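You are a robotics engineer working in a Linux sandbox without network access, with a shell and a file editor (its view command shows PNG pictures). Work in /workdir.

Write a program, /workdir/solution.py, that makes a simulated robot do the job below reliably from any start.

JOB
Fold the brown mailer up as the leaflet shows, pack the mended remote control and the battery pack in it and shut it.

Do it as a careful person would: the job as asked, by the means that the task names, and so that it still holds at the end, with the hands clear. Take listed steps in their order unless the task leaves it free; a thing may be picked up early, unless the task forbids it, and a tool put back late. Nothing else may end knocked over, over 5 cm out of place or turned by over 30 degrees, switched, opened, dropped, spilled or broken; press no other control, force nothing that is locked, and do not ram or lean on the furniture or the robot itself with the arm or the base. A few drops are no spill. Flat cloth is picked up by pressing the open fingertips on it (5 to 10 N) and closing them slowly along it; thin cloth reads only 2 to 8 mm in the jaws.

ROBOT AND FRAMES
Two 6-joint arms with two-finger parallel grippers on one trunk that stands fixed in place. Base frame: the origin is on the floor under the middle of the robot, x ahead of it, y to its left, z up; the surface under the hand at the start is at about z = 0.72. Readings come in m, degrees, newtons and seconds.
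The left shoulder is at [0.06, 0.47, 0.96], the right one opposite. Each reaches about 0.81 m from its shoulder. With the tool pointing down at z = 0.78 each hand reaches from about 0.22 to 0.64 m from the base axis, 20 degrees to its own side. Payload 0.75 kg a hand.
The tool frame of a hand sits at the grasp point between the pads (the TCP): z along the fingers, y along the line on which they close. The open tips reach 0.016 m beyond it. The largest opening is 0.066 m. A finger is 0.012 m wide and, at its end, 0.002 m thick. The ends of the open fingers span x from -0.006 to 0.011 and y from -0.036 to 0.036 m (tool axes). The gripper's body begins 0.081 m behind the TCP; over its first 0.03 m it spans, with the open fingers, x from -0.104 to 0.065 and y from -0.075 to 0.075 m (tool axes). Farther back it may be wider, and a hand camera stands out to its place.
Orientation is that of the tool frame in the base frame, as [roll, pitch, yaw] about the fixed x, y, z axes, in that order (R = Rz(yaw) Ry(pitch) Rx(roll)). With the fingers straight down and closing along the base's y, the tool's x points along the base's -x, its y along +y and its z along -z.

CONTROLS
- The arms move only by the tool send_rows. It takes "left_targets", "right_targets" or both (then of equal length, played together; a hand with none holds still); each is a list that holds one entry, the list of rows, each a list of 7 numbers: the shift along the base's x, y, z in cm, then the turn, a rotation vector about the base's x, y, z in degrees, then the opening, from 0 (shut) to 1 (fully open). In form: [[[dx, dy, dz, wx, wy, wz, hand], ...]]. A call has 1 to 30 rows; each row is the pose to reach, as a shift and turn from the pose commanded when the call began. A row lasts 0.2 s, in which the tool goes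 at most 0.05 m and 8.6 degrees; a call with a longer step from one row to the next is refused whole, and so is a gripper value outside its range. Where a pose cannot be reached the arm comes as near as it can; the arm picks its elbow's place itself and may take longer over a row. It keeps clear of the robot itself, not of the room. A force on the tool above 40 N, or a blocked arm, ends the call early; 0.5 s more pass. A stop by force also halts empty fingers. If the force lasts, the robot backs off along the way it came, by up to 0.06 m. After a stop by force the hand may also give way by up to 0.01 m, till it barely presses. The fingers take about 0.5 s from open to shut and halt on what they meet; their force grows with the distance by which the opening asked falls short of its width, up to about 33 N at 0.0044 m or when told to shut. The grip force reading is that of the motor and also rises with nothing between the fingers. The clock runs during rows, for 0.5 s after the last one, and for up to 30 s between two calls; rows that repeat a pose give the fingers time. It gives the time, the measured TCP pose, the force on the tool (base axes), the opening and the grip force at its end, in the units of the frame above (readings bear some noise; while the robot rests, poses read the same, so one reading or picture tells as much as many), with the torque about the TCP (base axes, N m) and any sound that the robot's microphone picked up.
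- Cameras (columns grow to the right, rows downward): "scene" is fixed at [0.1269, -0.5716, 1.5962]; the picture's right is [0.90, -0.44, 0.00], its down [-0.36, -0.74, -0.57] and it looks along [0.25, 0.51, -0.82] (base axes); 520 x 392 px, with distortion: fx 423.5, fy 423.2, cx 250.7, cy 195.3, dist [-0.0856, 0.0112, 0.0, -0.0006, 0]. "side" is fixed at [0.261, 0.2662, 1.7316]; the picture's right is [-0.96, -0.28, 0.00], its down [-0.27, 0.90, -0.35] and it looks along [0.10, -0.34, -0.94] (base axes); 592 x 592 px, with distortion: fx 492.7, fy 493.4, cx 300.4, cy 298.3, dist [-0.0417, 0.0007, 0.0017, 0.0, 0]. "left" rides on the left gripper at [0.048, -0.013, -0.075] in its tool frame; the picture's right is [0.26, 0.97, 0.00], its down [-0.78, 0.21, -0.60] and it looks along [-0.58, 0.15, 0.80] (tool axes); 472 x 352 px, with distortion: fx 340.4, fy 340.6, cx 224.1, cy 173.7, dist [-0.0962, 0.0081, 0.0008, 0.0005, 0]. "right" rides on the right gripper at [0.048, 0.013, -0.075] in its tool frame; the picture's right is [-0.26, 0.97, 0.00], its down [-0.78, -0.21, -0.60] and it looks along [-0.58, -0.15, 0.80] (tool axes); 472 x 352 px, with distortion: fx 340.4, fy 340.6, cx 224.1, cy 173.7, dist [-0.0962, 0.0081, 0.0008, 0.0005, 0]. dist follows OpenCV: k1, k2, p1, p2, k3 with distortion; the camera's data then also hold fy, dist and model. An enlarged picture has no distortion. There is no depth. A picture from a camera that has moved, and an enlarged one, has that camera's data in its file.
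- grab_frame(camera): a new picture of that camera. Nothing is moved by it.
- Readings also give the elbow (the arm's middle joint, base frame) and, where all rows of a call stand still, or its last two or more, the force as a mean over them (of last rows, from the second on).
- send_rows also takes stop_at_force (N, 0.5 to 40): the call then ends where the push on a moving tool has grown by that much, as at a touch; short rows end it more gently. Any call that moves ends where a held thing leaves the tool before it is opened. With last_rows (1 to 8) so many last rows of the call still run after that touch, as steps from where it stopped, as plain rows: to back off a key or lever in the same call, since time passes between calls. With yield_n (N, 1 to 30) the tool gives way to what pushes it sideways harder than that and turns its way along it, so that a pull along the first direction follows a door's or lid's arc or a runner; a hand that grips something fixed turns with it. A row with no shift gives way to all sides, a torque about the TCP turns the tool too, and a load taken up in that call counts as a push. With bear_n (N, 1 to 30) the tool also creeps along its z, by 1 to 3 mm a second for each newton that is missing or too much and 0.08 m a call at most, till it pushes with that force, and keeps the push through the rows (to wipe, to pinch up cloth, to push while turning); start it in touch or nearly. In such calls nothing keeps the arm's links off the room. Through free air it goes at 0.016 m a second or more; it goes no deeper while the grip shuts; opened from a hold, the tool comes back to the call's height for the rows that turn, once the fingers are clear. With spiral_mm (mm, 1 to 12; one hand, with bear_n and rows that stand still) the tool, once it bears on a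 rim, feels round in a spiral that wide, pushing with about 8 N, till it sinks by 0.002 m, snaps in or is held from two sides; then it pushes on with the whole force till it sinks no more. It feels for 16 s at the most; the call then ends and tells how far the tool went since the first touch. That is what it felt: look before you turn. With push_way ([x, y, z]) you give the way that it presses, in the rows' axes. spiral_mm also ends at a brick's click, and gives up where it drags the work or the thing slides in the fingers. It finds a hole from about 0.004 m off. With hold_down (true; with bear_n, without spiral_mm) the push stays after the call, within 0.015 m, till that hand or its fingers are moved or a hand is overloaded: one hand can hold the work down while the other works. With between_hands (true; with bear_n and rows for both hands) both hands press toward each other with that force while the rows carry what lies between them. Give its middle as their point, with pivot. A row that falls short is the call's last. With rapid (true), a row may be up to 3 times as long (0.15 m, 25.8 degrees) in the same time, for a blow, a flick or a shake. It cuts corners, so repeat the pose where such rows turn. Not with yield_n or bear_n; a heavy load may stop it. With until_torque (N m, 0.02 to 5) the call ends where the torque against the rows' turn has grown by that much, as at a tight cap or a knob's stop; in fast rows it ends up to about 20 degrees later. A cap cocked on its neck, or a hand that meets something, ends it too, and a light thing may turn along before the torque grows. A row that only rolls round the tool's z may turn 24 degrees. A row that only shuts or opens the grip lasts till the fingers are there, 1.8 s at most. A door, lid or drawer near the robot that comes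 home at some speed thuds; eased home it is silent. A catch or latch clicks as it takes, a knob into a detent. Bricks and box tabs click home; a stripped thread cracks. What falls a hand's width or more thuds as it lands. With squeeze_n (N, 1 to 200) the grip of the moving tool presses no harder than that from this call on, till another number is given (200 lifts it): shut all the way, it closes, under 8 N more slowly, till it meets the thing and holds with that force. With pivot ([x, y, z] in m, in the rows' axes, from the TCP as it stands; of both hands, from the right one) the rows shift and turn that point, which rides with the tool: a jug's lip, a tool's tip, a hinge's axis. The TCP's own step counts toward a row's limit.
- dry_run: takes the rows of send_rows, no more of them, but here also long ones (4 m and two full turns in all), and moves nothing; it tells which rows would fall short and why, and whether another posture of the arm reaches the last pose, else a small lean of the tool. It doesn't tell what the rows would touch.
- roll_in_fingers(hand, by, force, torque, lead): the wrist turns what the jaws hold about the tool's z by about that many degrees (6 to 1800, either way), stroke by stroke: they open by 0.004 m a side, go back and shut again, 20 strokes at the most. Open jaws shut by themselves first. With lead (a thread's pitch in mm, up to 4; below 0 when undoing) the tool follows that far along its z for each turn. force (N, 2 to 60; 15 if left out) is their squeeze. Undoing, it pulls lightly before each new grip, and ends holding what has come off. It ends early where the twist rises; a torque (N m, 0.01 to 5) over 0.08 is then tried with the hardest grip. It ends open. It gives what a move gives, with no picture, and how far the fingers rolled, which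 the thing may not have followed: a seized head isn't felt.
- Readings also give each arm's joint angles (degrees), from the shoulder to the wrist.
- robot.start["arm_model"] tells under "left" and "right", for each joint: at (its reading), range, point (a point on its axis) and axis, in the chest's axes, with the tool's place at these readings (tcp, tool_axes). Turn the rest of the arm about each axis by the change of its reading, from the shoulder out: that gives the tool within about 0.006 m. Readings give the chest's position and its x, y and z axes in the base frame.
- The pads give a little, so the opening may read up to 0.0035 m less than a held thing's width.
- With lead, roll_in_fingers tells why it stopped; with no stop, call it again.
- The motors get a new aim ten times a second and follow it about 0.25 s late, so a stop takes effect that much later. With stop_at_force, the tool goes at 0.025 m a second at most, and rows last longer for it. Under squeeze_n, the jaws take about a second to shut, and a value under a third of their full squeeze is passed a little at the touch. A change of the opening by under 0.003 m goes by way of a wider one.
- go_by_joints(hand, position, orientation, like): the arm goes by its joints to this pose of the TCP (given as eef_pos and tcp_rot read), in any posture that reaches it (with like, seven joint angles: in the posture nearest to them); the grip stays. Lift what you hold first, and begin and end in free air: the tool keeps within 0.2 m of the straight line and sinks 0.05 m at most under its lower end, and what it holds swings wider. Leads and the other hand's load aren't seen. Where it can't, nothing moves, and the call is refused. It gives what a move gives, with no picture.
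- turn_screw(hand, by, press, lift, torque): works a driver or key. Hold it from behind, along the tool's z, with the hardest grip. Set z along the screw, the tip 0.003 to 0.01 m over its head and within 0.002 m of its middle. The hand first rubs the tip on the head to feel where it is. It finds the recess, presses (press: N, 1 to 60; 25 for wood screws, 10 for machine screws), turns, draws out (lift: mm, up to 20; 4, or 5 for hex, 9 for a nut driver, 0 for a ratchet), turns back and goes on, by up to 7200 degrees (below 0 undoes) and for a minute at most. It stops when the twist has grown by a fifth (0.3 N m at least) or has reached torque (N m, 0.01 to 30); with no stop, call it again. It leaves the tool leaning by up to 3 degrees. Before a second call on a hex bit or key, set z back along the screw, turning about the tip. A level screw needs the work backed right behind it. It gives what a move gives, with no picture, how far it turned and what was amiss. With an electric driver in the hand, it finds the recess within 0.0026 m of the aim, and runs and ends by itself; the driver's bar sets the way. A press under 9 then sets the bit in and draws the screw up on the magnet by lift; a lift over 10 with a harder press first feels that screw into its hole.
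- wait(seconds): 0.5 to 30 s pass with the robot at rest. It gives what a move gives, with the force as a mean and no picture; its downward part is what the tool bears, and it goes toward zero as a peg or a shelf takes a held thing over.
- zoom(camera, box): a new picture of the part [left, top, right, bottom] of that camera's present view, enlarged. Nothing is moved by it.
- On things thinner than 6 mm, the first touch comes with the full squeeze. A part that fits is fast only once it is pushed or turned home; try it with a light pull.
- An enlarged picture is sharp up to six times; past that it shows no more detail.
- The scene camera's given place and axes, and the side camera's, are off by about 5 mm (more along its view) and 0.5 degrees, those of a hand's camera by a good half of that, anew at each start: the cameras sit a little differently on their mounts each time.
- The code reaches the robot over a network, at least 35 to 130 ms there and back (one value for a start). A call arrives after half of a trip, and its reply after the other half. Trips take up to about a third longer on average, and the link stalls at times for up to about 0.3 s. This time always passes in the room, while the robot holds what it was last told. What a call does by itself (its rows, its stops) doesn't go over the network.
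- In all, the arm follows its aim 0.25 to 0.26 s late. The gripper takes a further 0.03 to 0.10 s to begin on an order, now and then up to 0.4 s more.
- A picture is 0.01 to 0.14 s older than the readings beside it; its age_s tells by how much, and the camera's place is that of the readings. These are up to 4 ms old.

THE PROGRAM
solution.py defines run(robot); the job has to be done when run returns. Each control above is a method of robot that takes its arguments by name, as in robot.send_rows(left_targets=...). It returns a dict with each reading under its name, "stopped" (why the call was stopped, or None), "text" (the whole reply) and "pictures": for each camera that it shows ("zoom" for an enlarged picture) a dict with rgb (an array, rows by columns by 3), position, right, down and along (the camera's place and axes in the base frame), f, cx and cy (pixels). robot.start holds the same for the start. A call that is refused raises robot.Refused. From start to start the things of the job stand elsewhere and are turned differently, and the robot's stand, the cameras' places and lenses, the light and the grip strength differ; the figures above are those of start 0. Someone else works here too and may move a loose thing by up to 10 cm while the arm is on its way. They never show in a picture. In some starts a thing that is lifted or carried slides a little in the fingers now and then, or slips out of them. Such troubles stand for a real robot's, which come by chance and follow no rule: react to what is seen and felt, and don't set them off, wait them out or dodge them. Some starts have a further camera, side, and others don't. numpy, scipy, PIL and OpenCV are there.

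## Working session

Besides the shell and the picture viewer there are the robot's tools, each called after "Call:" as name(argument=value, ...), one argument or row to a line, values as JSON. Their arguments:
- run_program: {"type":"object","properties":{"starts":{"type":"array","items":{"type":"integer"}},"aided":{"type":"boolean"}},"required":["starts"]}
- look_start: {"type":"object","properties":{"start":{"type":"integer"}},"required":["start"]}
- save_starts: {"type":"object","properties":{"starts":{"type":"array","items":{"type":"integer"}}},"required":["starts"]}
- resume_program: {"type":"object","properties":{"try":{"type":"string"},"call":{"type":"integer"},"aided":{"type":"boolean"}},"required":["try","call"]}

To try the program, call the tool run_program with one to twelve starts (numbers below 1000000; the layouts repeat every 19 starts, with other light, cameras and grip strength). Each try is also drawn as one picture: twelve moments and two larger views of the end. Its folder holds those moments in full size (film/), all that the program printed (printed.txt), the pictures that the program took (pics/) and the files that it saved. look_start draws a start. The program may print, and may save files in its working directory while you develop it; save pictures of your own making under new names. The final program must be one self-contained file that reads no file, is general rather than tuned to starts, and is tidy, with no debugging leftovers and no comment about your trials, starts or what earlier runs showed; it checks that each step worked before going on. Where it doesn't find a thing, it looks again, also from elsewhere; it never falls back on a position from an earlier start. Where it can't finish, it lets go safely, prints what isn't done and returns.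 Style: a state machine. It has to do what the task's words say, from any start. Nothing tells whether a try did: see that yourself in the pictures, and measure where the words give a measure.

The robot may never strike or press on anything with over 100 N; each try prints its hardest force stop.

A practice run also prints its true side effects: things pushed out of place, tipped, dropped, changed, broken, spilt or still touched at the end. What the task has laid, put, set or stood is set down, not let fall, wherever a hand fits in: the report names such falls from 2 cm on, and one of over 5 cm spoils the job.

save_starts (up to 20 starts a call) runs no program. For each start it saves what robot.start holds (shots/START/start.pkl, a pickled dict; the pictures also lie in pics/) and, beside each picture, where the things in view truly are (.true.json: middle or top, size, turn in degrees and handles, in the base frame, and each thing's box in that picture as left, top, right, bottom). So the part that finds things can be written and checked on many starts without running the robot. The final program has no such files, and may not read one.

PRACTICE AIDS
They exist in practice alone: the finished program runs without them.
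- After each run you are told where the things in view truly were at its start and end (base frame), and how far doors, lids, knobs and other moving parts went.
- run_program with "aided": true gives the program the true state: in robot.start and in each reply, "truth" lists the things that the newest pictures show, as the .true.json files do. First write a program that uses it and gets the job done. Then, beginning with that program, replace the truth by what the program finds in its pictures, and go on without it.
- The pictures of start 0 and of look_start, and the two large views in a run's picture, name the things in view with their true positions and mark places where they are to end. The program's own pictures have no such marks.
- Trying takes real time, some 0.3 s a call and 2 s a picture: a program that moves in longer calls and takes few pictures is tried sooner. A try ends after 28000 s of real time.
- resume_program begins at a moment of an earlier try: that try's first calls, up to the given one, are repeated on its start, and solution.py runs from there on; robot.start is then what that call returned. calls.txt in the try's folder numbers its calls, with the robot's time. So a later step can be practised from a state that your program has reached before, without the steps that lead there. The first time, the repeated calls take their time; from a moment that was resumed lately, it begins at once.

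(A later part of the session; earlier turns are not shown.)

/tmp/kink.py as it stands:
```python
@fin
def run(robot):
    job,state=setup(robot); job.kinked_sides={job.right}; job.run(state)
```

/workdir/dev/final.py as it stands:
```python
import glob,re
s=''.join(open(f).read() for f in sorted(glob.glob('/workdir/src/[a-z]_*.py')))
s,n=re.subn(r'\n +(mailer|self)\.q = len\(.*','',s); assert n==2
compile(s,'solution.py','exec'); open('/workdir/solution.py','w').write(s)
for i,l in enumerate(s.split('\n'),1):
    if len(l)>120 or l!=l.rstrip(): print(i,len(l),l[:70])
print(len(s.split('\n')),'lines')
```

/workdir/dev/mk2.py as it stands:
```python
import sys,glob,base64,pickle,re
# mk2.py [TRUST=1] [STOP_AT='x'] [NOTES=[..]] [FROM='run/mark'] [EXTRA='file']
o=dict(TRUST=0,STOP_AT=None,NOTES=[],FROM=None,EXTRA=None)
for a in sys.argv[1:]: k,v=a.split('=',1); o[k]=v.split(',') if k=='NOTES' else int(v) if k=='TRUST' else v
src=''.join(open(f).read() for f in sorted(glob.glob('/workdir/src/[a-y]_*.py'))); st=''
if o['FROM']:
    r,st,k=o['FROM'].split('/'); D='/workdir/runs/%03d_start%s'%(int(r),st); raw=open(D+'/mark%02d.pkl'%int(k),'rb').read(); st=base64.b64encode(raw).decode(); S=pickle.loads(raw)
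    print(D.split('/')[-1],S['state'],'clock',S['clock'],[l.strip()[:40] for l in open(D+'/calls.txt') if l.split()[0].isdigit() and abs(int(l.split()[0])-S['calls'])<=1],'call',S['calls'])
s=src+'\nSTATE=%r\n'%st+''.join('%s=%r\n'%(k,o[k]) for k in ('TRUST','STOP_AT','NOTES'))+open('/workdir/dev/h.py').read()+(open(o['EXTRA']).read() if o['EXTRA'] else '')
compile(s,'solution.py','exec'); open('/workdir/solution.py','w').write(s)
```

Call:
resume_program(
  try="090_start31",
  call=211,
  aided=true,
)

```text
start 31: the program ran to its end; ended at 649 s after 103 calls; force stops 0; side effects: none; picture: runs/091_start31/film.png
truly, at the start (base frame, m): brown mailer middle [0.303, 0.06, 0.721], turned -104.0 degrees; mended remote control middle [0.303, -0.299, 0.728], turned -86.0 degrees; brown mailer inside top [0.307, 0.059, 0.723], turned -104.0 degrees; battery pack middle [0.41, -0.367, 0.728], turned -90.0 degrees; brown mailer right inner wall middle [0.254, -0.13, 0.721], turned to 0.0 degrees (shut 90.0, open 0.0); brown mailer right outer wall middle [0.271, -0.065, 0.721], turned to -0.0 degrees (shut 90.0, open 0.0); brown mailer right wall top middle [0.262, -0.098, 0.721], turned to 0.0 degrees (shut 90.0, open 0.0); brown mailer front wall middle [0.217, 0.082, 0.721], turned to 0.0 degrees (shut 90.0, open 0.0); brown mailer back wall middle [0.39, 0.037, 0.721], turned to -0.0 degrees (shut 90.0, open 0.0); brown mailer right front ear middle [0.187, -0.036, 0.721], turned to -0.0 degrees (shut 90.0, open 0.0); brown mailer right back ear middle [0.358, -0.08, 0.721], turned to 0.0 degrees (shut 90.0, open 0.0); brown mailer right lid wing middle [0.449, -0.091, 0.721], turned to 0.0 degrees (shut 90.0, open 0.0); brown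 mailer left outer wall middle [0.335, 0.185, 0.721], turned to -0.0 degrees (shut 90.0, open 0.0); brown mailer lid middle [0.475, 0.015, 0.721], turned to -0.0 degrees (shut 90.0, open 0.0); brown mailer left front ear middle [0.248, 0.199, 0.721], turned to -0.0 degrees (shut 90.0, open 0.0); brown mailer left back ear middle [0.419, 0.155, 0.721], turned to 0.0 degrees (shut 90.0, open 0.0)
truly, at the end (base frame, m): brown mailer middle [0.369, 0.018, 0.721], turned -90.0 degrees; mended remote control middle [0.303, -0.299, 0.728], turned -86.0 degrees; brown mailer inside top [0.373, 0.018, 0.723], turned -90.0 degrees; battery pack middle [0.41, -0.367, 0.728], turned -90.0 degrees; brown mailer left lid wing middle [0.438, 0.128, 0.84], turned to 0.4 degrees (shut 90.0, open 0.0); brown mailer tuck flap middle [0.437, 0.018, 0.923], turned to 0.3 degrees (shut 90.0, open 0.0); brown mailer right lid wing middle [0.439, -0.091, 0.84], turned to -0.9 degrees (shut 90.0, open 0.0); brown mailer right inner wall middle [0.369, -0.09, 0.787], turned to 71.8 degrees (shut 90.0, open 0.0); brown mailer right wall top middle [0.369, -0.118, 0.773], turned to 34.7 degrees (shut 90.0, open 0.0); brown mailer left front ear middle [0.333, 0.114, 0.753], turned to 87.4 degrees (shut 90.0, open 0.0); brown mailer left inner wall middle [0.369, 0.214, 0.726], turned to -0.5 degrees (shut 90.0, open 0.0); brown mailer left back ear middle [0.408, 0.113, 0.755], turned to 89.4 degrees (shut 90.0, open 0.0); brown mailer lid middle [0.438, 0.018, 0.839], turned to 10.5 degrees (shut 90.0, open 0.0); brown mailer left wall top middle [0.369, 0.181, 0.722], turned to 8.0 degrees (shut 90.0, open 0.0); brown mailer right front ear middle [0.333, -0.078, 0.753], turned to 86.9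 degrees (shut 90.0, open 0.0); brown mailer left outer wall middle [0.369, 0.147, 0.722], turned to 0.1 degrees (shut 90.0, open 0.0)
truly, parts that move: brown mailer right inner wall turns from 90 (shut) to 0 (open) degrees: 0 at the start, -1.2 to 127.3 on the way, 71.8 at the end; brown mailer right outer wall turns from 90 (shut) to 0 (open) degrees: -0 at the start, -0.3 to 91.2 on the way, 52 at the end; brown mailer right wall top turns from 90 (shut) to 0 (open) degrees: 0 at the start, 0 to 61.1 on the way, 34.7 at the end; brown mailer front wall turns from 90 (shut) to 0 (open) degrees: 0 at the start, 0 to 140.6 on the way, 83.7 at the end; brown mailer back wall turns from 90 (shut) to 0 (open) degrees: -0 at the start, -0 to 84.3 on the way, 80.1 at the end; brown mailer right front ear turns from 90 (shut) to 0 (open) degrees: -0 at the start, -12.1 to 147.2 on the way, 86.9 at the end; brown mailer right back ear turns from 90 (shut) to 0 (open) degrees: 0 at the start, -1.2 to 157.5 on the way, 88.9 at the end; brown mailer right lid wing turns from 90 (shut) to 0 (open) degrees: 0 at the start, -2.7 to 0.1 on the way, -0.9 at the end
23 Ri=24 Lw=-4 Li=4 q0.96 
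     roll_side:1501 r miss [-4.2 -2.6 -2.5] F [ 4.3 -2.6  1.6] op 55.2 box [-1.8  3.8 -0.1] front=88 Ro=89 Rt=36 Ri=77
     roll_side:1501 r miss [-9.6 -1.3  5.1] F [-4.1 -0.1  2.3] op 18.1 box [-1.5  4.7  0.2] front=88 Ro=90 Rt=51 Ri=116
     roll_side:1502 r miss [-5.7 -0.6  4.6] F [-0.2  0.7  2.3] op 8.7 box [-1.5  4.9  0.3] front=88 Rfe=90 Ro=90 Rt=56 Ri=123
     roll_side:1505 r miss [-5.4 -1.5  0.7] F [-6.4  2.3  5.9] op 8.8 box [-1.5  4.9  0.3] front=88 Rfe=90 Ro=90 Rt=59 Ri=121
     roll_side:1505 r miss [-5.  -1.6 -0.1] F [-0.7 -0.3 13.6] op 9.2 box [-1.6  4.9  0.3] front=88 Rfe=90 Ro=90 Rt=60 Ri=119
     roll_side:1505 r miss [-3.9 -8.3 -8.2] F [-8.5  3.2  1.5] op 9.2 box [-3.4  3.5 -1. ] front=88 Rfe=90 Ro=90 Rt=60 Ri=119
     roll_side:1505 r miss [-2.4 -9.7 -8.4] F [ 1.6 -2.6 11.5] op 9.3 box [-3.8  2.5 -1.2] front=88 Rfe=90 Ro=90 Rt=61 Ri=119
     roll_side:1505 r miss [-3.  -9.6 -9. ] F [-7.8  3.1  2.8] op 9.1 box [-4.   2.5 -1.2] front=88 Rfe=90 Ro=90 Rt=61 Ri=119
     roll_side:1509 r miss [-2.   2.5 -2.4] F [-2.9  2.3 -1.1] op 33.3 box [-3.6  3.5 -0.8] front=88 Rt=35 Ri=72
look04 600s [374.1  18.1 -88.9] Rt=35 Ri=72 | err [0.4 0.3 0. ] Rt=-22 Ri=25 Lbe=4 Lw=-4 Li=4 q0.96 
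     roll_side:1501 r miss [-2.9 -0.3 -2.2] F [ 7.  -1.9  2.9] op 55.6 box [-3.3  1.8 -0.5] Rfe=90 Ro=90 Rt=36 Ri=76
     roll_side:1501 r miss [-4.7  0.7  2.1] F [-2.   2.6  0. ] op 11.9 box [-3.1  2.7 -0.2] front=87 Rfe=90 Ro=90 Rt=53 Ri=122
     roll_side:1502 r miss [-3.3  0.6  2.2] F [-1.1  1.  -0.5] op 8.2 box [-3.   2.8 -0.2] front=87 Ro=90 Rt=58 Ri=122
     roll_side:1505 r miss [-3.2  0.5  2.3] F [-4.6  2.1  7.6] op 8.9 box [-3.1  2.8 -0.2] front=87 Ro=90 Rt=60 Ri=120
     roll_side:1505 r miss [-2.7  0.5  1.9] F [ 1.   1.4 14.1] op 9.0 box [-3.1  2.8 -0.2] front=87 Ro=90 Rt=61 Ri=119
     roll_side:1505 r miss [-2.  -5.7 -6.3] F [-8.5  4.8  2.3] op 9.0 box [-4.8  1.6 -1.5] front=87 Rfe=90 Ro=90 Rt=60 Ri=119
     roll_side:1505 r miss [-0.6 -7.3 -6.8] F [ 2.3 -2.7 10.9] op 9.5 box [-5.4  0.6 -1.7] front=87 Ro=90 Rt=61 Ri=118
     roll_side:1505 r miss [-1.2 -7.4 -8.5] F [-6.3  2.6  4.4] op 8.9 box [-5.4  0.6 -1.7] front=87 Ro=90 Rt=61 Ri=118
     roll_side:1509 r miss [-3.2 -0.7 -0.1] F [-3.5  2.7 -1.5] op 33.1 box [-5.1  1.  -1.3] front=88 Rt=35 Ri=72
look05 643s [369.6  19.4 -90. ] Rt=35 Ri=72 | err [-0.   0.2 -0.1] Rt=-24 Ri=26 Lw=-4 Li=4 q0.96 
Not done: could not lock the right side wall; the steps from 'side walls' on are left.
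```

```bash
cd /workdir && head -20 runs/091_start31/log.txt | cut -c1-190
```

```text
-- m1 side_walls (call 211)
     raise_side:1472 r miss [ 2.2 -0.3 -1.6] F [ 2.8 -1.8  3.9] op 0.1 box [-2.7  2.8  0.4] front=88 Ro=80 Rt=30 Ri=77
     raise_side:1474 r miss [ 3.3 -0.4 -2.6] F [-0.9  2.  -2.9] op 0.1 box [-2.8  3.   0.3] front=88 Ro=42 Rt=15 Ri=44
look01 462s [381.4  11.8 -87.3] front=88 Ro=42 | err [ 1.3  2.3 -0.1] Li=4 q0.89 
     crease_side:1485 r miss [-2.7 -0.5  1.3] F [ 1.3 -0.7  9. ] op 0.0 box [-1.3 -1.9  0.1] Rfe=89 Rbe=89 Ro=87 Rt=39 Ri=93
     crease_side:1487 r miss [-2.2  3.5 -0.8] F [-2.6  3.  -1.3] op 0.0 box [-1.4 -2.   0.2] Rbe=87 Ro=48 Rt=19 Ri=57
     roll_side:1501 r miss [-2.5 -3.5 -1.4] F [ 1.4 -2.3  4.6] op 61.5 box [-1.6 -2.1  0.1] Rbe=98 Ro=82 Rt=27 Ri=86
     roll_side:1501 r miss [-21.8   1.7  32.9] F [ 0.9 -3.7 23.3] op 45.9 box [2.2 1.9 1.7] back=83 Rfe=116 Rbe=110 Ro=91 Rt=8 Ri=108
     roll_side:1502 r miss [-21.    2.1  32.9] F [ 3.4 -5.2 25.1] op 44.4 box [2.1 2.  1.7] back=84 Rfe=114 Rbe=108 Ro=91 Rt=8 Ri=110
     roll_side:1505 r miss [-20.7   2.   31.6] F [ 2.5 -5.7 32.1] op 44.4 box [2.2 1.9 1.7] back=84 Rfe=114 Rbe=108 Ro=91 Rt=15 Ri=105
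     roll_side:1505 r miss [ -5.2 -10.7  -7.7] F [-1.6 -0.  12.6] op 19.9 box [0.3 0.3 0.6] back=84 Rfe=90 Rbe=90 Ro=90 Rt=41 Ri=127
     roll_side:1505 r miss [ -2.3 -13.   -9.1] F [-7.8  3.   1.3] op 15.1 box [-1.  -0.9  0. ] back=84 Rfe=90 Rbe=90 Ro=90 Ri=124
     roll_side:1505 r miss [  1.6 -13.1  -8.8] F [ 5.7 -4.2 11.6] op 9.3 box [-1.3 -1.   0.1] back=84 Rfe=90 Rbe=90 Ro=90 Rt=58 Ri=121
     roll_side:1505 r miss [  0.9 -13.2  -9.3] F [-6.3  2.   5.6] op 9.0 box [-1.3 -1.   0.2] back=84 Rfe=90 Rbe=90 Ro=90 Rt=59 Ri=120
     roll_side:1509 r miss [-2.  -2.3 -1.8] F [-4.2  3.3 -1.1] op 32.9 box [-0.8 -0.6  0.4] back=82 Rbe=89 Ro=52 Rt=31 Ri=71
look02 512s [381.7  13.5 -87.1] front=84 back=82 Rt=31 Ri=71 | err [ 0.2  0.  -0. ] Rt=-17 Ri=19 Lw=-4 Li=4 q0.97 
     roll_side:1501 r miss [-3.2 -0.6  0.8] F [ 6.5 -2.4  3. ] op 55.5 box [-1.9  2.   0.2] front=89 Rfe=90 Ro=90 Rt=33 Ri=76
     roll_side:1501 r miss [-4.8  1.2  2.2] F [-1.7  2.   0.9] op 11.7 box [-1.6  2.9  0.5] front=89 Rfe=90 Ro=90 Rt=53 Ri=122
     roll_side:1502 r miss [-3.6  1.1  2. ] F [ 0.   0.5 -1.1] op 8.1 box [-1.6  3.1  0.5] front=89 Ro=90 Rt=58 Ri=122
     roll_side:1505 r miss [-3.4  1.1  0.5] F [-7.1  3.2  7.1] op 8.8 box [-1.6  3.   0.5] front=89 Ro=90 Rt=60 Ri=120
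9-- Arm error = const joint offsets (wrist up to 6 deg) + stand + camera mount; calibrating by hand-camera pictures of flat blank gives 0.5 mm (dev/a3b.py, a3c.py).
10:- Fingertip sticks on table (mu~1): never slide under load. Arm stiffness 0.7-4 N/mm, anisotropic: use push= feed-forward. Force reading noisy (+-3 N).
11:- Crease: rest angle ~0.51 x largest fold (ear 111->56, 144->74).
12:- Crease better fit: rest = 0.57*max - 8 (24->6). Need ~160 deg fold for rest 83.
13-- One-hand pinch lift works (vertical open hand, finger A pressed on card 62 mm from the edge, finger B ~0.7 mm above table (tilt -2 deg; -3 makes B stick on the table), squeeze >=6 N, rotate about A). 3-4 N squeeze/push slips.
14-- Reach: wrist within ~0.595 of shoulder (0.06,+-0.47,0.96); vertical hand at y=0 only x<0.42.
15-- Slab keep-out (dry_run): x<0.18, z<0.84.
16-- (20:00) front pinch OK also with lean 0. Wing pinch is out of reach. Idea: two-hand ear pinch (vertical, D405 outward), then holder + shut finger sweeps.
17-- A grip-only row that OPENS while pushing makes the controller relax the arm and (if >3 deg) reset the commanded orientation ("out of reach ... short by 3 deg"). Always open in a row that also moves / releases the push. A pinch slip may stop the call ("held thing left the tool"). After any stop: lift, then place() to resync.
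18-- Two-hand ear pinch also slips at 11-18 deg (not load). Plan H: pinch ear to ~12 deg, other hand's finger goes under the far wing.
--
--
70-- (14:17) 090: 8/10 (31, 35 failed: side wall not locked, top stuck ~60). 10 starts = 23 min
71:- 090 failures: side pinch left t<8.5 -> raise butts the rim, inner crease kinks first -> later jam t=61. Fix: repinch <10.5, el 46 at start, crease_top() recovery. old/src_v7 = code of 090. Added make_room (set_aside, drag, bench shift) for layout 17.
```

```bash
cd /workdir
python3 dev/mk2.py NOTES=drag,set_aside
```

```text
(no output)
```

Call:
run_program(
  starts=[36,31,35,38,39,40],
  aided=true,
)

```text
start 36: the program ran to its end; ended at 482 s after 167 calls; force stops 3, the hardest at 40 N; side effects: none; picture: runs/092_start36/film.png
truly, at the start (base frame, m): brown mailer middle [0.27, 0.232, 0.721], turned -26.0 degrees; mended remote control middle [0.447, -0.071, 0.728], turned -64.0 degrees; brown mailer inside top [0.272, 0.235, 0.723], turned -26.0 degrees; battery pack middle [0.544, 0.094, 0.728], turned -33.0 degrees; brown mailer back wall middle [0.31, 0.312, 0.721], turned to -0.0 degrees (shut 90.0, open 0.0); brown mailer lid middle [0.348, 0.391, 0.721], turned to -0.0 degrees (shut 90.0, open 0.0); brown mailer right lid wing middle [0.447, 0.344, 0.721], turned to 0.0 degrees (shut 90.0, open 0.0); brown mailer right back ear middle [0.418, 0.258, 0.721], turned to 0.0 degrees (shut 90.0, open 0.0); brown mailer tuck flap middle [0.385, 0.467, 0.721], turned to -0.0 degrees (shut 90.0, open 0.0); brown mailer right outer wall middle [0.386, 0.175, 0.721], turned to -0.0 degrees (shut 90.0, open 0.0); brown mailer left lid wing middle [0.25, 0.44, 0.721], turned to 0.0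 degrees (shut 90.0, open 0.0); brown mailer left back ear middle [0.2, 0.364, 0.721], turned to 0.0 degrees (shut 90.0, open 0.0); brown mailer right wall top middle [0.416, 0.16, 0.721], turned to 0.0 degrees (shut 90.0, open 0.0); mailer leaflet middle [0.526, 0.533, 0.853], turned -41.0 degrees; brown mailer right front ear middle [0.34, 0.099, 0.721], turned to -0.0 degrees (shut 90.0, open 0.0); brown mailer right inner wall middle [0.446, 0.145, 0.721], turned to 0.0 degrees (shut 90.0, open 0.0)
truly, at the end (base frame, m): brown mailer middle [0.355, 0.049, 0.721], turned -25.0 degrees; mended remote control middle [0.591, -0.234, 0.728], turned -47.0 degrees; brown mailer inside top [0.357, 0.052, 0.723], turned -25.0 degrees; battery pack middle [0.538, 0.327, 0.728], turned -68.0 degrees; brown mailer left lid wing middle [0.332, 0.257, 0.722], turned to 0.2 degrees (shut 90.0, open 0.0); brown mailer left back ear middle [0.283, 0.18, 0.722], turned to 0.1 degrees (shut 90.0, open 0.0); brown mailer lid middle [0.431, 0.209, 0.722], turned to -0.0 degrees (shut 90.0, open 0.0); brown mailer tuck flap middle [0.467, 0.285, 0.722], turned to 0.0 degrees (shut 90.0, open 0.0); brown mailer front wall middle [0.317, -0.032, 0.722], turned to 0.2 degrees (shut 90.0, open 0.0); brown mailer back wall middle [0.394, 0.13, 0.722], turned to 0.0 degrees (shut 90.0, open 0.0); brown mailer right front ear middle [0.427, -0.083, 0.722], turned to 0.2 degrees (shut 90.0, open 0.0); brown mailer left outer wall middle [0.239, 0.104, 0.722], turned to 0.2 degrees (shut 90.0, open 0.0); brown mailer left front ear middle [0.208, 0.021, 0.722], turned to 0.0 degrees (shut 90.0, open 0.0); brown mailer left wall top middle [0.208, 0.118, 0.722], turned to -0.0 degrees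 (shut 90.0, open 0.0); brown mailer left inner wall middle [0.178, 0.132, 0.722], turned to -0.0 degrees (shut 90.0, open 0.0); mailer leaflet middle [0.526, 0.533, 0.853], turned -41.0 degrees
truly, parts that move: brown mailer back wall turns from 90 (shut) to 0 (open) degrees: -0 at the start, -0 to 0.1 on the way, 0 at the end; brown mailer lid turns from 90 (shut) to 0 (open) degrees: -0 at the start, -0.1 to -0 on the way, -0 at the end; brown mailer right lid wing turns from 90 (shut) to 0 (open) degrees: 0 at the start, 0 to 0.2 on the way, 0.2 at the end; brown mailer right back ear turns from 90 (shut) to 0 (open) degrees: 0 at the start, 0 to 0 on the way, 0 at the end; brown mailer tuck flap turns from 90 (shut) to 0 (open) degrees: -0 at the start, -0 to -0 on the way, 0 at the end; brown mailer right outer wall turns from 90 (shut) to 0 (open) degrees: -0 at the start, -0 to 0.3 on the way, 0 at the end; brown mailer left lid wing turns from 90 (shut) to 0 (open) degrees: 0 at the start, 0 to 0.2 on the way, 0.2 at the end; brown mailer left back ear turns from 90 (shut) to 0 (open) degrees: 0 at the start, 0 to 0.1 on the way, 0.1 at the end
Not done: could not go on after mishaps; the steps from 'make room' on are left.

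start 31: the program ran to its end; ended at 790 s after 373 calls; force stops 0; side effects: none; picture: runs/092_start31/film.png
truly, at the start (base frame, m): brown mailer middle [0.303, 0.06, 0.721], turned -104.0 degrees; mended remote control middle [0.303, -0.299, 0.728], turned -86.0 degrees; brown mailer inside top [0.307, 0.059, 0.723], turned -104.0 degrees; battery pack middle [0.41, -0.367, 0.728], turned -90.0 degrees; brown mailer right inner wall middle [0.254, -0.13, 0.721], turned to 0.0 degrees (shut 90.0, open 0.0); brown mailer right outer wall middle [0.271, -0.065, 0.721], turned to -0.0 degrees (shut 90.0, open 0.0); brown mailer right wall top middle [0.262, -0.098, 0.721], turned to 0.0 degrees (shut 90.0, open 0.0); brown mailer front wall middle [0.217, 0.082, 0.721], turned to 0.0 degrees (shut 90.0, open 0.0); brown mailer back wall middle [0.39, 0.037, 0.721], turned to -0.0 degrees (shut 90.0, open 0.0); brown mailer right front ear middle [0.187, -0.036, 0.721], turned to -0.0 degrees (shut 90.0, open 0.0); brown mailer right back ear middle [0.358, -0.08, 0.721], turned to 0.0 degrees (shut 90.0, open 0.0); brown mailer right lid wing middle [0.449, -0.091, 0.721], turned to 0.0 degrees (shut 90.0, open 0.0); brown mailer left outer wall middle [0.335, 0.185, 0.721], turned to -0.0 degrees (shut 90.0, open 0.0); brown mailer lid middle [0.475, 0.015, 0.721], turned to -0.0 degrees (shut 90.0, open 0.0); brown mailer left front ear middle [0.248, 0.199, 0.721], turned to -0.0 degrees (shut 90.0, open 0.0); brown mailer left back ear middle [0.419, 0.155, 0.721], turned to 0.0 degrees (shut 90.0, open 0.0)
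truly, at the end (base frame, m): brown mailer middle [0.377, -0.003, 0.721], turned -89.0 degrees; mended remote control middle [0.367, -0.004, 0.731], turned 178.0 degrees; brown mailer inside top [0.381, -0.003, 0.723], turned -89.0 degrees; battery pack middle [0.413, -0.004, 0.731], turned 91.0 degrees; brown mailer left wall top middle [0.375, 0.093, 0.783], turned to 80.7 degrees (shut 90.0, open 0.0); brown mailer right front ear middle [0.346, -0.098, 0.752], turned to 89.5 degrees (shut 90.0, open 0.0); brown mailer right wall top middle [0.38, -0.098, 0.783], turned to 79.8 degrees (shut 90.0, open 0.0); brown mailer left outer wall middle [0.375, 0.096, 0.752], turned to 89.6 degrees (shut 90.0, open 0.0); brown mailer left front ear middle [0.342, 0.092, 0.752], turned to 89.5 degrees (shut 90.0, open 0.0); brown mailer right outer wall middle [0.38, -0.101, 0.752], turned to 89.6 degrees (shut 90.0, open 0.0); brown mailer left inner wall middle [0.375, 0.089, 0.754], turned to 98.6 degrees (shut 90.0, open 0.0); brown mailer left lid wing middle [0.376, 0.084, 0.758], turned to 90.9 degrees (shut 90.0, open 0.0); brown mailer right inner wall middle [0.38, -0.094, 0.754], turned to 99.4 degrees (shut 90.0, open 0.0); brown mailer right lid wing middle [0.38, -0.088, 0.758], turned to 93.9 degrees (shut 90.0, open 0.0); brown mailer left back ear middle [0.407, 0.093, 0.75], turned to 89.5 degrees (shut 90.0, open 0.0); brown mailer right back ear middle [0.412, -0.097, 0.75], turned to 89.5 degrees (shut 90.0, open 0.0)
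truly, parts that move: brown mailer right inner wall turns from 90 (shut) to 0 (open) degrees: 0 at the start, -1.1 to 111.2 on the way, 99.4 at the end; brown mailer right outer wall turns from 90 (shut) to 0 (open) degrees: -0 at the start, -0.2 to 90.4 on the way, 89.6 at the end; brown mailer right wall top turns from 90 (shut) to 0 (open) degrees: 0 at the start, 0 to 82.3 on the way, 79.8 at the end; brown mailer front wall turns from 90 (shut) to 0 (open) degrees: 0 at the start, 0 to 145 on the way, 88.1 at the end; brown mailer back wall turns from 90 (shut) to 0 (open) degrees: -0 at the start, -0 to 91.3 on the way, 91.3 at the end; brown mailer right front ear turns from 90 (shut) to 0 (open) degrees: -0 at the start, -24 to 149.8 on the way, 89.5 at the end; brown mailer right back ear turns from 90 (shut) to 0 (open) degrees: 0 at the start, -1.2 to 151.5 on the way, 89.5 at the end; brown mailer right lid wing turns from 90 (shut) to 0 (open) degrees: 0 at the start, -2.6 to 160.7 on the way, 93.9 at the end
The mailer is folded, packed and shut.

start 35: the program ran to its end; ended at 899 s after 428 calls; force stops 0; side effects: none; picture: runs/092_start35/film.png
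truly, at the start (base frame, m): brown mailer middle [0.294, 0.036, 0.721], turned -110.0 degrees; mended remote control middle [0.301, -0.346, 0.728], turned -66.0 degrees; brown mailer inside top [0.298, 0.035, 0.723], turned -110.0 degrees; battery pack middle [0.474, -0.387, 0.728], turned -115.0 degrees; brown mailer back wall middle [0.378, 0.005, 0.721], turned to -0.0 degrees (shut 90.0, open 0.0); brown mailer right back ear middle [0.335, -0.108, 0.721], turned to 0.0 degrees (shut 90.0, open 0.0); brown mailer lid middle [0.461, -0.025, 0.721], turned to -0.0 degrees (shut 90.0, open 0.0); brown mailer right outer wall middle [0.25, -0.085, 0.721], turned to -0.0 degrees (shut 90.0, open 0.0); brown mailer right lid wing middle [0.424, -0.128, 0.721], turned to 0.0 degrees (shut 90.0, open 0.0); brown mailer left back ear middle [0.419, 0.119, 0.721], turned to 0.0 degrees (shut 90.0, open 0.0); brown mailer right wall top middle [0.238, -0.117, 0.721], turned to 0.0 degrees (shut 90.0, open 0.0); brown mailer front wall middle [0.21, 0.067, 0.721], turned to 0.0 degrees (shut 90.0, open 0.0); brown mailer left outer wall middle [0.339, 0.157, 0.721], turned to -0.0 degrees (shut 90.0, open 0.0); brown mailer left lid wing middle [0.499, 0.077, 0.721], turned to 0.0 degrees (shut 90.0, open 0.0); brown mailer right front ear middle [0.17, -0.047, 0.721], turned to -0.0 degrees (shut 90.0, open 0.0); brown mailer right inner wall middle [0.227, -0.148, 0.721], turned to 0.0 degrees (shut 90.0, open 0.0)
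truly, at the end (base frame, m): brown mailer middle [0.359, 0.004, 0.721], turned -89.0 degrees; mended remote control middle [0.346, 0.005, 0.731], turned -180.0 degrees; brown mailer inside top [0.363, 0.005, 0.723], turned -89.0 degrees; battery pack middle [0.39, 0.004, 0.731], turned 91.0 degrees; brown mailer left wall top middle [0.358, 0.1, 0.783], turned to 82.5 degrees (shut 90.0, open 0.0); brown mailer right wall top middle [0.361, -0.091, 0.783], turned to 80.4 degrees (shut 90.0, open 0.0); brown mailer left outer wall middle [0.357, 0.103, 0.752], turned to 89.6 degrees (shut 90.0, open 0.0); brown mailer right outer wall middle [0.361, -0.094, 0.752], turned to 89.6 degrees (shut 90.0, open 0.0); brown mailer left front ear middle [0.324, 0.099, 0.751], turned to 89.5 degrees (shut 90.0, open 0.0); brown mailer left inner wall middle [0.358, 0.096, 0.753], turned to 96.8 degrees (shut 90.0, open 0.0); brown mailer right inner wall middle [0.361, -0.087, 0.754], turned to 98.9 degrees (shut 90.0, open 0.0); brown mailer left lid wing middle [0.358, 0.091, 0.758], turned to 92.3 degrees (shut 90.0, open 0.0); brown mailer left back ear middle [0.39, 0.1, 0.75], turned to 89.5 degrees (shut 90.0, open 0.0); brown mailer right lid wing middle [0.361, -0.082, 0.758], turned to 90.2 degrees (shut 90.0, open 0.0); brown mailer right back ear middle [0.393, -0.09, 0.75], turned to 89.5 degrees (shut 90.0, open 0.0); brown mailer front wall middle [0.3, 0.003, 0.752], turned to 89.1 degrees (shut 90.0, open 0.0)
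truly, parts that move: brown mailer back wall turns from 90 (shut) to 0 (open) degrees: -0 at the start, -0 to 91.3 on the way, 91.3 at the end; brown mailer right back ear turns from 90 (shut) to 0 (open) degrees: 0 at the start, -1.3 to 154.7 on the way, 89.5 at the end; brown mailer lid turns from 90 (shut) to 0 (open) degrees: -0 at the start, -14.9 to 91.1 on the way, 91.1 at the end; brown mailer right outer wall turns from 90 (shut) to 0 (open) degrees: -0 at the start, -2.3 to 90.4 on the way, 89.6 at the end; brown mailer right lid wing turns from 90 (shut) to 0 (open) degrees: 0 at the start, -4.1 to 156.1 on the way, 90.2 at the end; brown mailer left back ear turns from 90 (shut) to 0 (open) degrees: 0 at the start, -6.2 to 153.4 on the way, 89.5 at the end; brown mailer right wall top turns from 90 (shut) to 0 (open) degrees: 0 at the start, 0 to 81.7 on the way, 80.4 at the end; brown mailer front wall turns from 90 (shut) to 0 (open) degrees: 0 at the start, 0 to 140.2 on the way, 89.1 at the end
The mailer is folded, packed and shut.

start 38: the program ran to its end; ended at 763 s after 351 calls; force stops 0; side effects: none; picture: runs/092_start38/film.png
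truly, at the start (base frame, m): brown mailer middle [0.339, 0.045, 0.721], turned -97.0 degrees; mended remote control middle [0.27, -0.321, 0.728], turned -86.0 degrees; brown mailer inside top [0.343, 0.044, 0.723], turned -97.0 degrees; battery pack middle [0.475, -0.362, 0.728], turned -88.0 degrees; brown mailer back wall middle [0.428, 0.034, 0.721], turned to -0.0 degrees (shut 90.0, open 0.0); brown mailer left back ear middle [0.441, 0.155, 0.721], turned to 0.0 degrees (shut 90.0, open 0.0); brown mailer lid middle [0.515, 0.024, 0.721], turned to -0.0 degrees (shut 90.0, open 0.0); brown mailer left outer wall middle [0.354, 0.173, 0.721], turned to -0.0 degrees (shut 90.0, open 0.0); brown mailer left lid wing middle [0.529, 0.133, 0.721], turned to 0.0 degrees (shut 90.0, open 0.0); brown mailer left wall top middle [0.358, 0.206, 0.721], turned to 0.0 degrees (shut 90.0, open 0.0); brown mailer right back ear middle [0.412, -0.086, 0.721], turned to 0.0 degrees (shut 90.0, open 0.0); brown mailer front wall middle [0.25, 0.055, 0.721], turned to 0.0 degrees (shut 90.0, open 0.0); brown mailer left inner wall middle [0.362, 0.239, 0.721], turned to 0.0 degrees (shut 90.0, open 0.0); brown mailer right outer wall middle [0.324, -0.083, 0.721], turned to -0.0 degrees (shut 90.0, open 0.0); brown mailer left front ear middle [0.265, 0.175, 0.721], turned to -0.0 degrees (shut 90.0, open 0.0); brown mailer right inner wall middle [0.316, -0.15, 0.721], turned to 0.0 degrees (shut 90.0, open 0.0)
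truly, at the end (base frame, m): brown mailer middle [0.364, -0.002, 0.721], turned -92.0 degrees; mended remote control middle [0.351, -0.001, 0.731], turned 178.0 degrees; brown mailer inside top [0.368, -0.002, 0.723], turned -92.0 degrees; battery pack middle [0.401, -0.002, 0.731], turned 88.0 degrees; brown mailer right wall top middle [0.361, -0.097, 0.783], turned to 81.5 degrees (shut 90.0, open 0.0); brown mailer left wall top middle [0.367, 0.094, 0.783], turned to 82.5 degrees (shut 90.0, open 0.0); brown mailer right front ear middle [0.327, -0.095, 0.752], turned to 89.7 degrees (shut 90.0, open 0.0); brown mailer right outer wall middle [0.361, -0.1, 0.752], turned to 89.6 degrees (shut 90.0, open 0.0); brown mailer left outer wall middle [0.367, 0.097, 0.752], turned to 89.6 degrees (shut 90.0, open 0.0); brown mailer left front ear middle [0.333, 0.095, 0.752], turned to 89.6 degrees (shut 90.0, open 0.0); brown mailer right inner wall middle [0.361, -0.093, 0.754], turned to 97.7 degrees (shut 90.0, open 0.0); brown mailer left inner wall middle [0.367, 0.09, 0.753], turned to 96.8 degrees (shut 90.0, open 0.0); brown mailer right lid wing middle [0.362, -0.087, 0.758], turned to 93.6 degrees (shut 90.0, open 0.0); brown mailer left lid wing middle [0.367, 0.084, 0.758], turned to 94.5 degrees (shut 90.0, open 0.0); brown mailer left back ear middle [0.399, 0.092, 0.75], turned to 89.5 degrees (shut 90.0, open 0.0); brown mailer right back ear middle [0.393, -0.098, 0.75], turned to 89.5 degrees (shut 90.0, open 0.0)
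truly, parts that move: brown mailer back wall turns from 90 (shut) to 0 (open) degrees: -0 at the start, -0 to 91.3 on the way, 91.3 at the end; brown mailer left back ear turns from 90 (shut) to 0 (open) degrees: 0 at the start, -6.2 to 149.9 on the way, 89.5 at the end; brown mailer lid turns from 90 (shut) to 0 (open) degrees: -0 at the start, -2.1 to 91.1 on the way, 91 at the end; brown mailer left outer wall turns from 90 (shut) to 0 (open) degrees: -0 at the start, -0.6 to 90.4 on the way, 89.6 at the end; brown mailer left lid wing turns from 90 (shut) to 0 (open) degrees: 0 at the start, 0 to 159.3 on the way, 94.5 at the end; brown mailer left wall top turns from 90 (shut) to 0 (open) degrees: 0 at the start, 0 to 88.3 on the way, 82.5 at the end; brown mailer right back ear turns from 90 (shut) to 0 (open) degrees: 0 at the start, -1.2 to 151.6 on the way, 89.5 at the end; brown mailer front wall turns from 90 (shut) to 0 (open) degrees: 0 at the start, 0 to 145.2 on the way, 87.2 at the end
The mailer is folded, packed and shut.

start 39: the program ran to its end; ended at 802 s after 372 calls; force stops 0; side effects: none; picture: runs/092_start39/film.png
truly, at the start (base frame, m): brown mailer middle [0.324, -0.006, 0.721], turned -129.0 degrees; mended remote control middle [0.304, -0.343, 0.728], turned -63.0 degrees; brown mailer inside top [0.327, -0.008, 0.723], turned -129.0 degrees; battery pack middle [0.454, -0.37, 0.728], turned -108.0 degrees; brown mailer left outer wall middle [0.405, 0.095, 0.721], turned to -0.0 degrees (shut 90.0, open 0.0); brown mailer back wall middle [0.394, -0.061, 0.721], turned to -0.0 degrees (shut 90.0, open 0.0); brown mailer front wall middle [0.255, 0.05, 0.721], turned to 0.0 degrees (shut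 90.0, open 0.0); brown mailer left back ear middle [0.469, 0.034, 0.721], turned to 0.0 degrees (shut 90.0, open 0.0); brown mailer left front ear middle [0.331, 0.144, 0.721], turned to -0.0 degrees (shut 90.0, open 0.0); brown mailer left wall top middle [0.426, 0.122, 0.721], turned to 0.0 degrees (shut 90.0, open 0.0); brown mailer left inner wall middle [0.447, 0.148, 0.721], turned to 0.0 degrees (shut 90.0, open 0.0); brown mailer right lid wing middle [0.395, -0.202, 0.721], turned to 0.0 degrees (shut 90.0, open 0.0); brown mailer right outer wall middle [0.244, -0.106, 0.721], turned to -0.0 degrees (shut 90.0, open 0.0); brown mailer lid middle [0.463, -0.116, 0.721], turned to -0.0 degrees (shut 90.0, open 0.0); brown mailer right back ear middle [0.318, -0.155, 0.721], turned to 0.0 degrees (shut 90.0, open 0.0); brown mailer right front ear middle [0.18, -0.045, 0.721], turned to -0.0 degrees (shut 90.0, open 0.0)
truly, at the end (base frame, m): brown mailer middle [0.366, -0.008, 0.721], turned -90.0 degrees; mended remote control middle [0.352, -0.006, 0.731], turned 177.0 degrees; brown mailer inside top [0.37, -0.008, 0.723], turned -90.0 degrees; battery pack middle [0.402, -0.008, 0.731], turned 89.0 degrees; brown mailer right wall top middle [0.365, -0.103, 0.783], turned to 79.6 degrees (shut 90.0, open 0.0); brown mailer right front ear middle [0.333, -0.103, 0.75], turned to 89.5 degrees (shut 90.0, open 0.0); brown mailer right outer wall middle [0.365, -0.106, 0.752], turned to 89.6 degrees (shut 90.0, open 0.0); brown mailer right inner wall middle [0.365, -0.099, 0.754], turned to 99.6 degrees (shut 90.0, open 0.0); brown mailer left wall top middle [0.367, 0.087, 0.783], turned to 84.3 degrees (shut 90.0, open 0.0); brown mailer right lid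 wing middle [0.369, -0.094, 0.758], turned to 91.7 degrees (shut 90.0, open 0.0); brown mailer left outer wall middle [0.367, 0.091, 0.752], turned to 89.6 degrees (shut 90.0, open 0.0); brown mailer right back ear middle [0.399, -0.103, 0.752], turned to 89.5 degrees (shut 90.0, open 0.0); brown mailer left front ear middle [0.334, 0.087, 0.75], turned to 89.5 degrees (shut 90.0, open 0.0); brown mailer left inner wall middle [0.366, 0.083, 0.753], turned to 95.0 degrees (shut 90.0, open 0.0); brown mailer left back ear middle [0.401, 0.087, 0.752], turned to 89.5 degrees (shut 90.0, open 0.0); brown mailer left lid wing middle [0.371, 0.077, 0.758], turned to 94.7 degrees (shut 90.0, open 0.0)
truly, parts that move: brown mailer left outer wall turns from 90 (shut) to 0 (open) degrees: -0 at the start, -0.7 to 90.4 on the way, 89.6 at the end; brown mailer back wall turns from 90 (shut) to 0 (open) degrees: -0 at the start, -0 to 91.3 on the way, 87.3 at the end; brown mailer front wall turns from 90 (shut) to 0 (open) degrees: 0 at the start, 0 to 145.4 on the way, 91.1 at the end; brown mailer left back ear turns from 90 (shut) to 0 (open) degrees: 0 at the start, -6.4 to 152.9 on the way, 89.5 at the end; brown mailer left front ear turns from 90 (shut) to 0 (open) degrees: -0 at the start, -25.1 to 149.9 on the way, 89.5 at the end; brown mailer left wall top turns from 90 (shut) to 0 (open) degrees: 0 at the start, 0 to 88.4 on the way, 84.3 at the end; brown mailer left inner wall turns from 90 (shut) to 0 (open) degrees: 0 at the start, -1.1 to 103.6 on the way, 95 at the end; brown mailer right lid wing turns from 90 (shut) to 0 (open) degrees: 0 at the start, -1.4 to 155.5 on the way, 91.7 at the end
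The mailer is folded, packed and shut.

start 40: the program ran to its end; ended at 768 s after 348 calls; force stops 0; side effects: none; picture: runs/092_start40/film.png
truly, at the start (base frame, m): brown mailer middle [0.326, 0.012, 0.721], turned -55.0 degrees; mended remote control middle [0.248, -0.323, 0.728], turned -93.0 degrees; brown mailer inside top [0.329, 0.014, 0.723], turned -55.0 degrees; battery pack middle [0.473, -0.335, 0.728], turned -110.0 degrees; brown mailer back wall middle [0.399, 0.064, 0.721], turned to -0.0 degrees (shut 90.0, open 0.0); brown mailer front wall middle [0.253, -0.04, 0.721], turned to 0.0 degrees (shut 90.0, open 0.0); brown mailer right outer wall middle [0.401, -0.093, 0.721], turned to -0.0 degrees (shut 90.0, open 0.0); brown mailer right back ear middle [0.468, -0.036, 0.721], turned to 0.0 degrees (shut 90.0, open 0.0); brown mailer left outer wall middle [0.251, 0.117, 0.721], turned to -0.0 degrees (shut 90.0, open 0.0); brown mailer right wall top middle [0.42, -0.121, 0.721], turned to 0.0 degrees (shut 90.0, open 0.0); brown mailer left back ear middle [0.327, 0.162, 0.721], turned to 0.0 degrees (shut 90.0, open 0.0); brown mailer right front ear middle [0.324, -0.138, 0.721], turned to -0.0 degrees (shut 90.0, open 0.0); brown mailer lid middle [0.47, 0.115, 0.721], turned to -0.0 degrees (shut 90.0, open 0.0); brown mailer left front ear middle [0.184, 0.059, 0.721], turned to -0.0 degrees (shut 90.0, open 0.0); brown mailer left wall top middle [0.231, 0.145, 0.721], turned to 0.0 degrees (shut 90.0, open 0.0); brown mailer right inner wall middle [0.44, -0.148, 0.721], turned to 0.0 degrees (shut 90.0, open 0.0)
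truly, at the end (base frame, m): brown mailer middle [0.357, 0.001, 0.721], turned -87.0 degrees; mended remote control middle [0.343, -0.001, 0.731], turned -178.0 degrees; brown mailer inside top [0.361, 0.002, 0.723], turned -87.0 degrees; battery pack middle [0.395, 0.003, 0.731], turned 91.0 degrees; brown mailer right wall top middle [0.362, -0.094, 0.783], turned to 80.5 degrees (shut 90.0, open 0.0); brown mailer right front ear middle [0.328, -0.095, 0.752], turned to 89.5 degrees (shut 90.0, open 0.0); brown mailer left wall top middle [0.352, 0.096, 0.783], turned to 83.1 degrees (shut 90.0, open 0.0); brown mailer right outer wall middle [0.362, -0.097, 0.752], turned to 89.6 degrees (shut 90.0, open 0.0); brown mailer left outer wall middle [0.352, 0.1, 0.752], turned to 89.6 degrees (shut 90.0, open 0.0); brown mailer right inner wall middle [0.362, -0.09, 0.754], turned to 98.7 degrees (shut 90.0, open 0.0); brown mailer right lid wing middle [0.361, -0.084, 0.758], turned to 94.6 degrees (shut 90.0, open 0.0); brown mailer left inner wall middle [0.352, 0.093, 0.753], turned to 96.1 degrees (shut 90.0, open 0.0); brown mailer left back ear middle [0.384, 0.098, 0.75], turned to 89.5 degrees (shut 90.0, open 0.0); brown mailer left front ear middle [0.318, 0.095, 0.752], turned to 89.5 degrees (shut 90.0, open 0.0); brown mailer left lid wing middle [0.353, 0.087, 0.758], turned to 92.0 degrees (shut 90.0, open 0.0); brown mailer front wall middle [0.297, -0.002, 0.752], turned to 87.6 degrees (shut 90.0, open 0.0)
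truly, parts that move: brown mailer back wall turns from 90 (shut) to 0 (open) degrees: -0 at the start, -0 to 91.3 on the way, 91.3 at the end; brown mailer front wall turns from 90 (shut) to 0 (open) degrees: 0 at the start, 0 to 144.7 on the way, 87.6 at the end; brown mailer right outer wall turns from 90 (shut) to 0 (open) degrees: -0 at the start, -0.3 to 90.4 on the way, 89.6 at the end; brown mailer right back ear turns from 90 (shut) to 0 (open) degrees: 0 at the start, -1.3 to 151.5 on the way, 89.5 at the end; brown mailer left outer wall turns from 90 (shut) to 0 (open) degrees: -0 at the start, -0.3 to 90.4 on the way, 89.6 at the end; brown mailer right wall top turns from 90 (shut) to 0 (open) degrees: 0 at the start, 0 to 83.6 on the way, 80.5 at the end; brown mailer left back ear turns from 90 (shut) to 0 (open) degrees: 0 at the start, -6.1 to 152.2 on the way, 89.5 at the end; brown mailer right front ear turns from 90 (shut) to 0 (open) degrees: -0 at the start, -23.1 to 148 on the way, 89.5 at the end
The mailer is folded, packed and shut.
```

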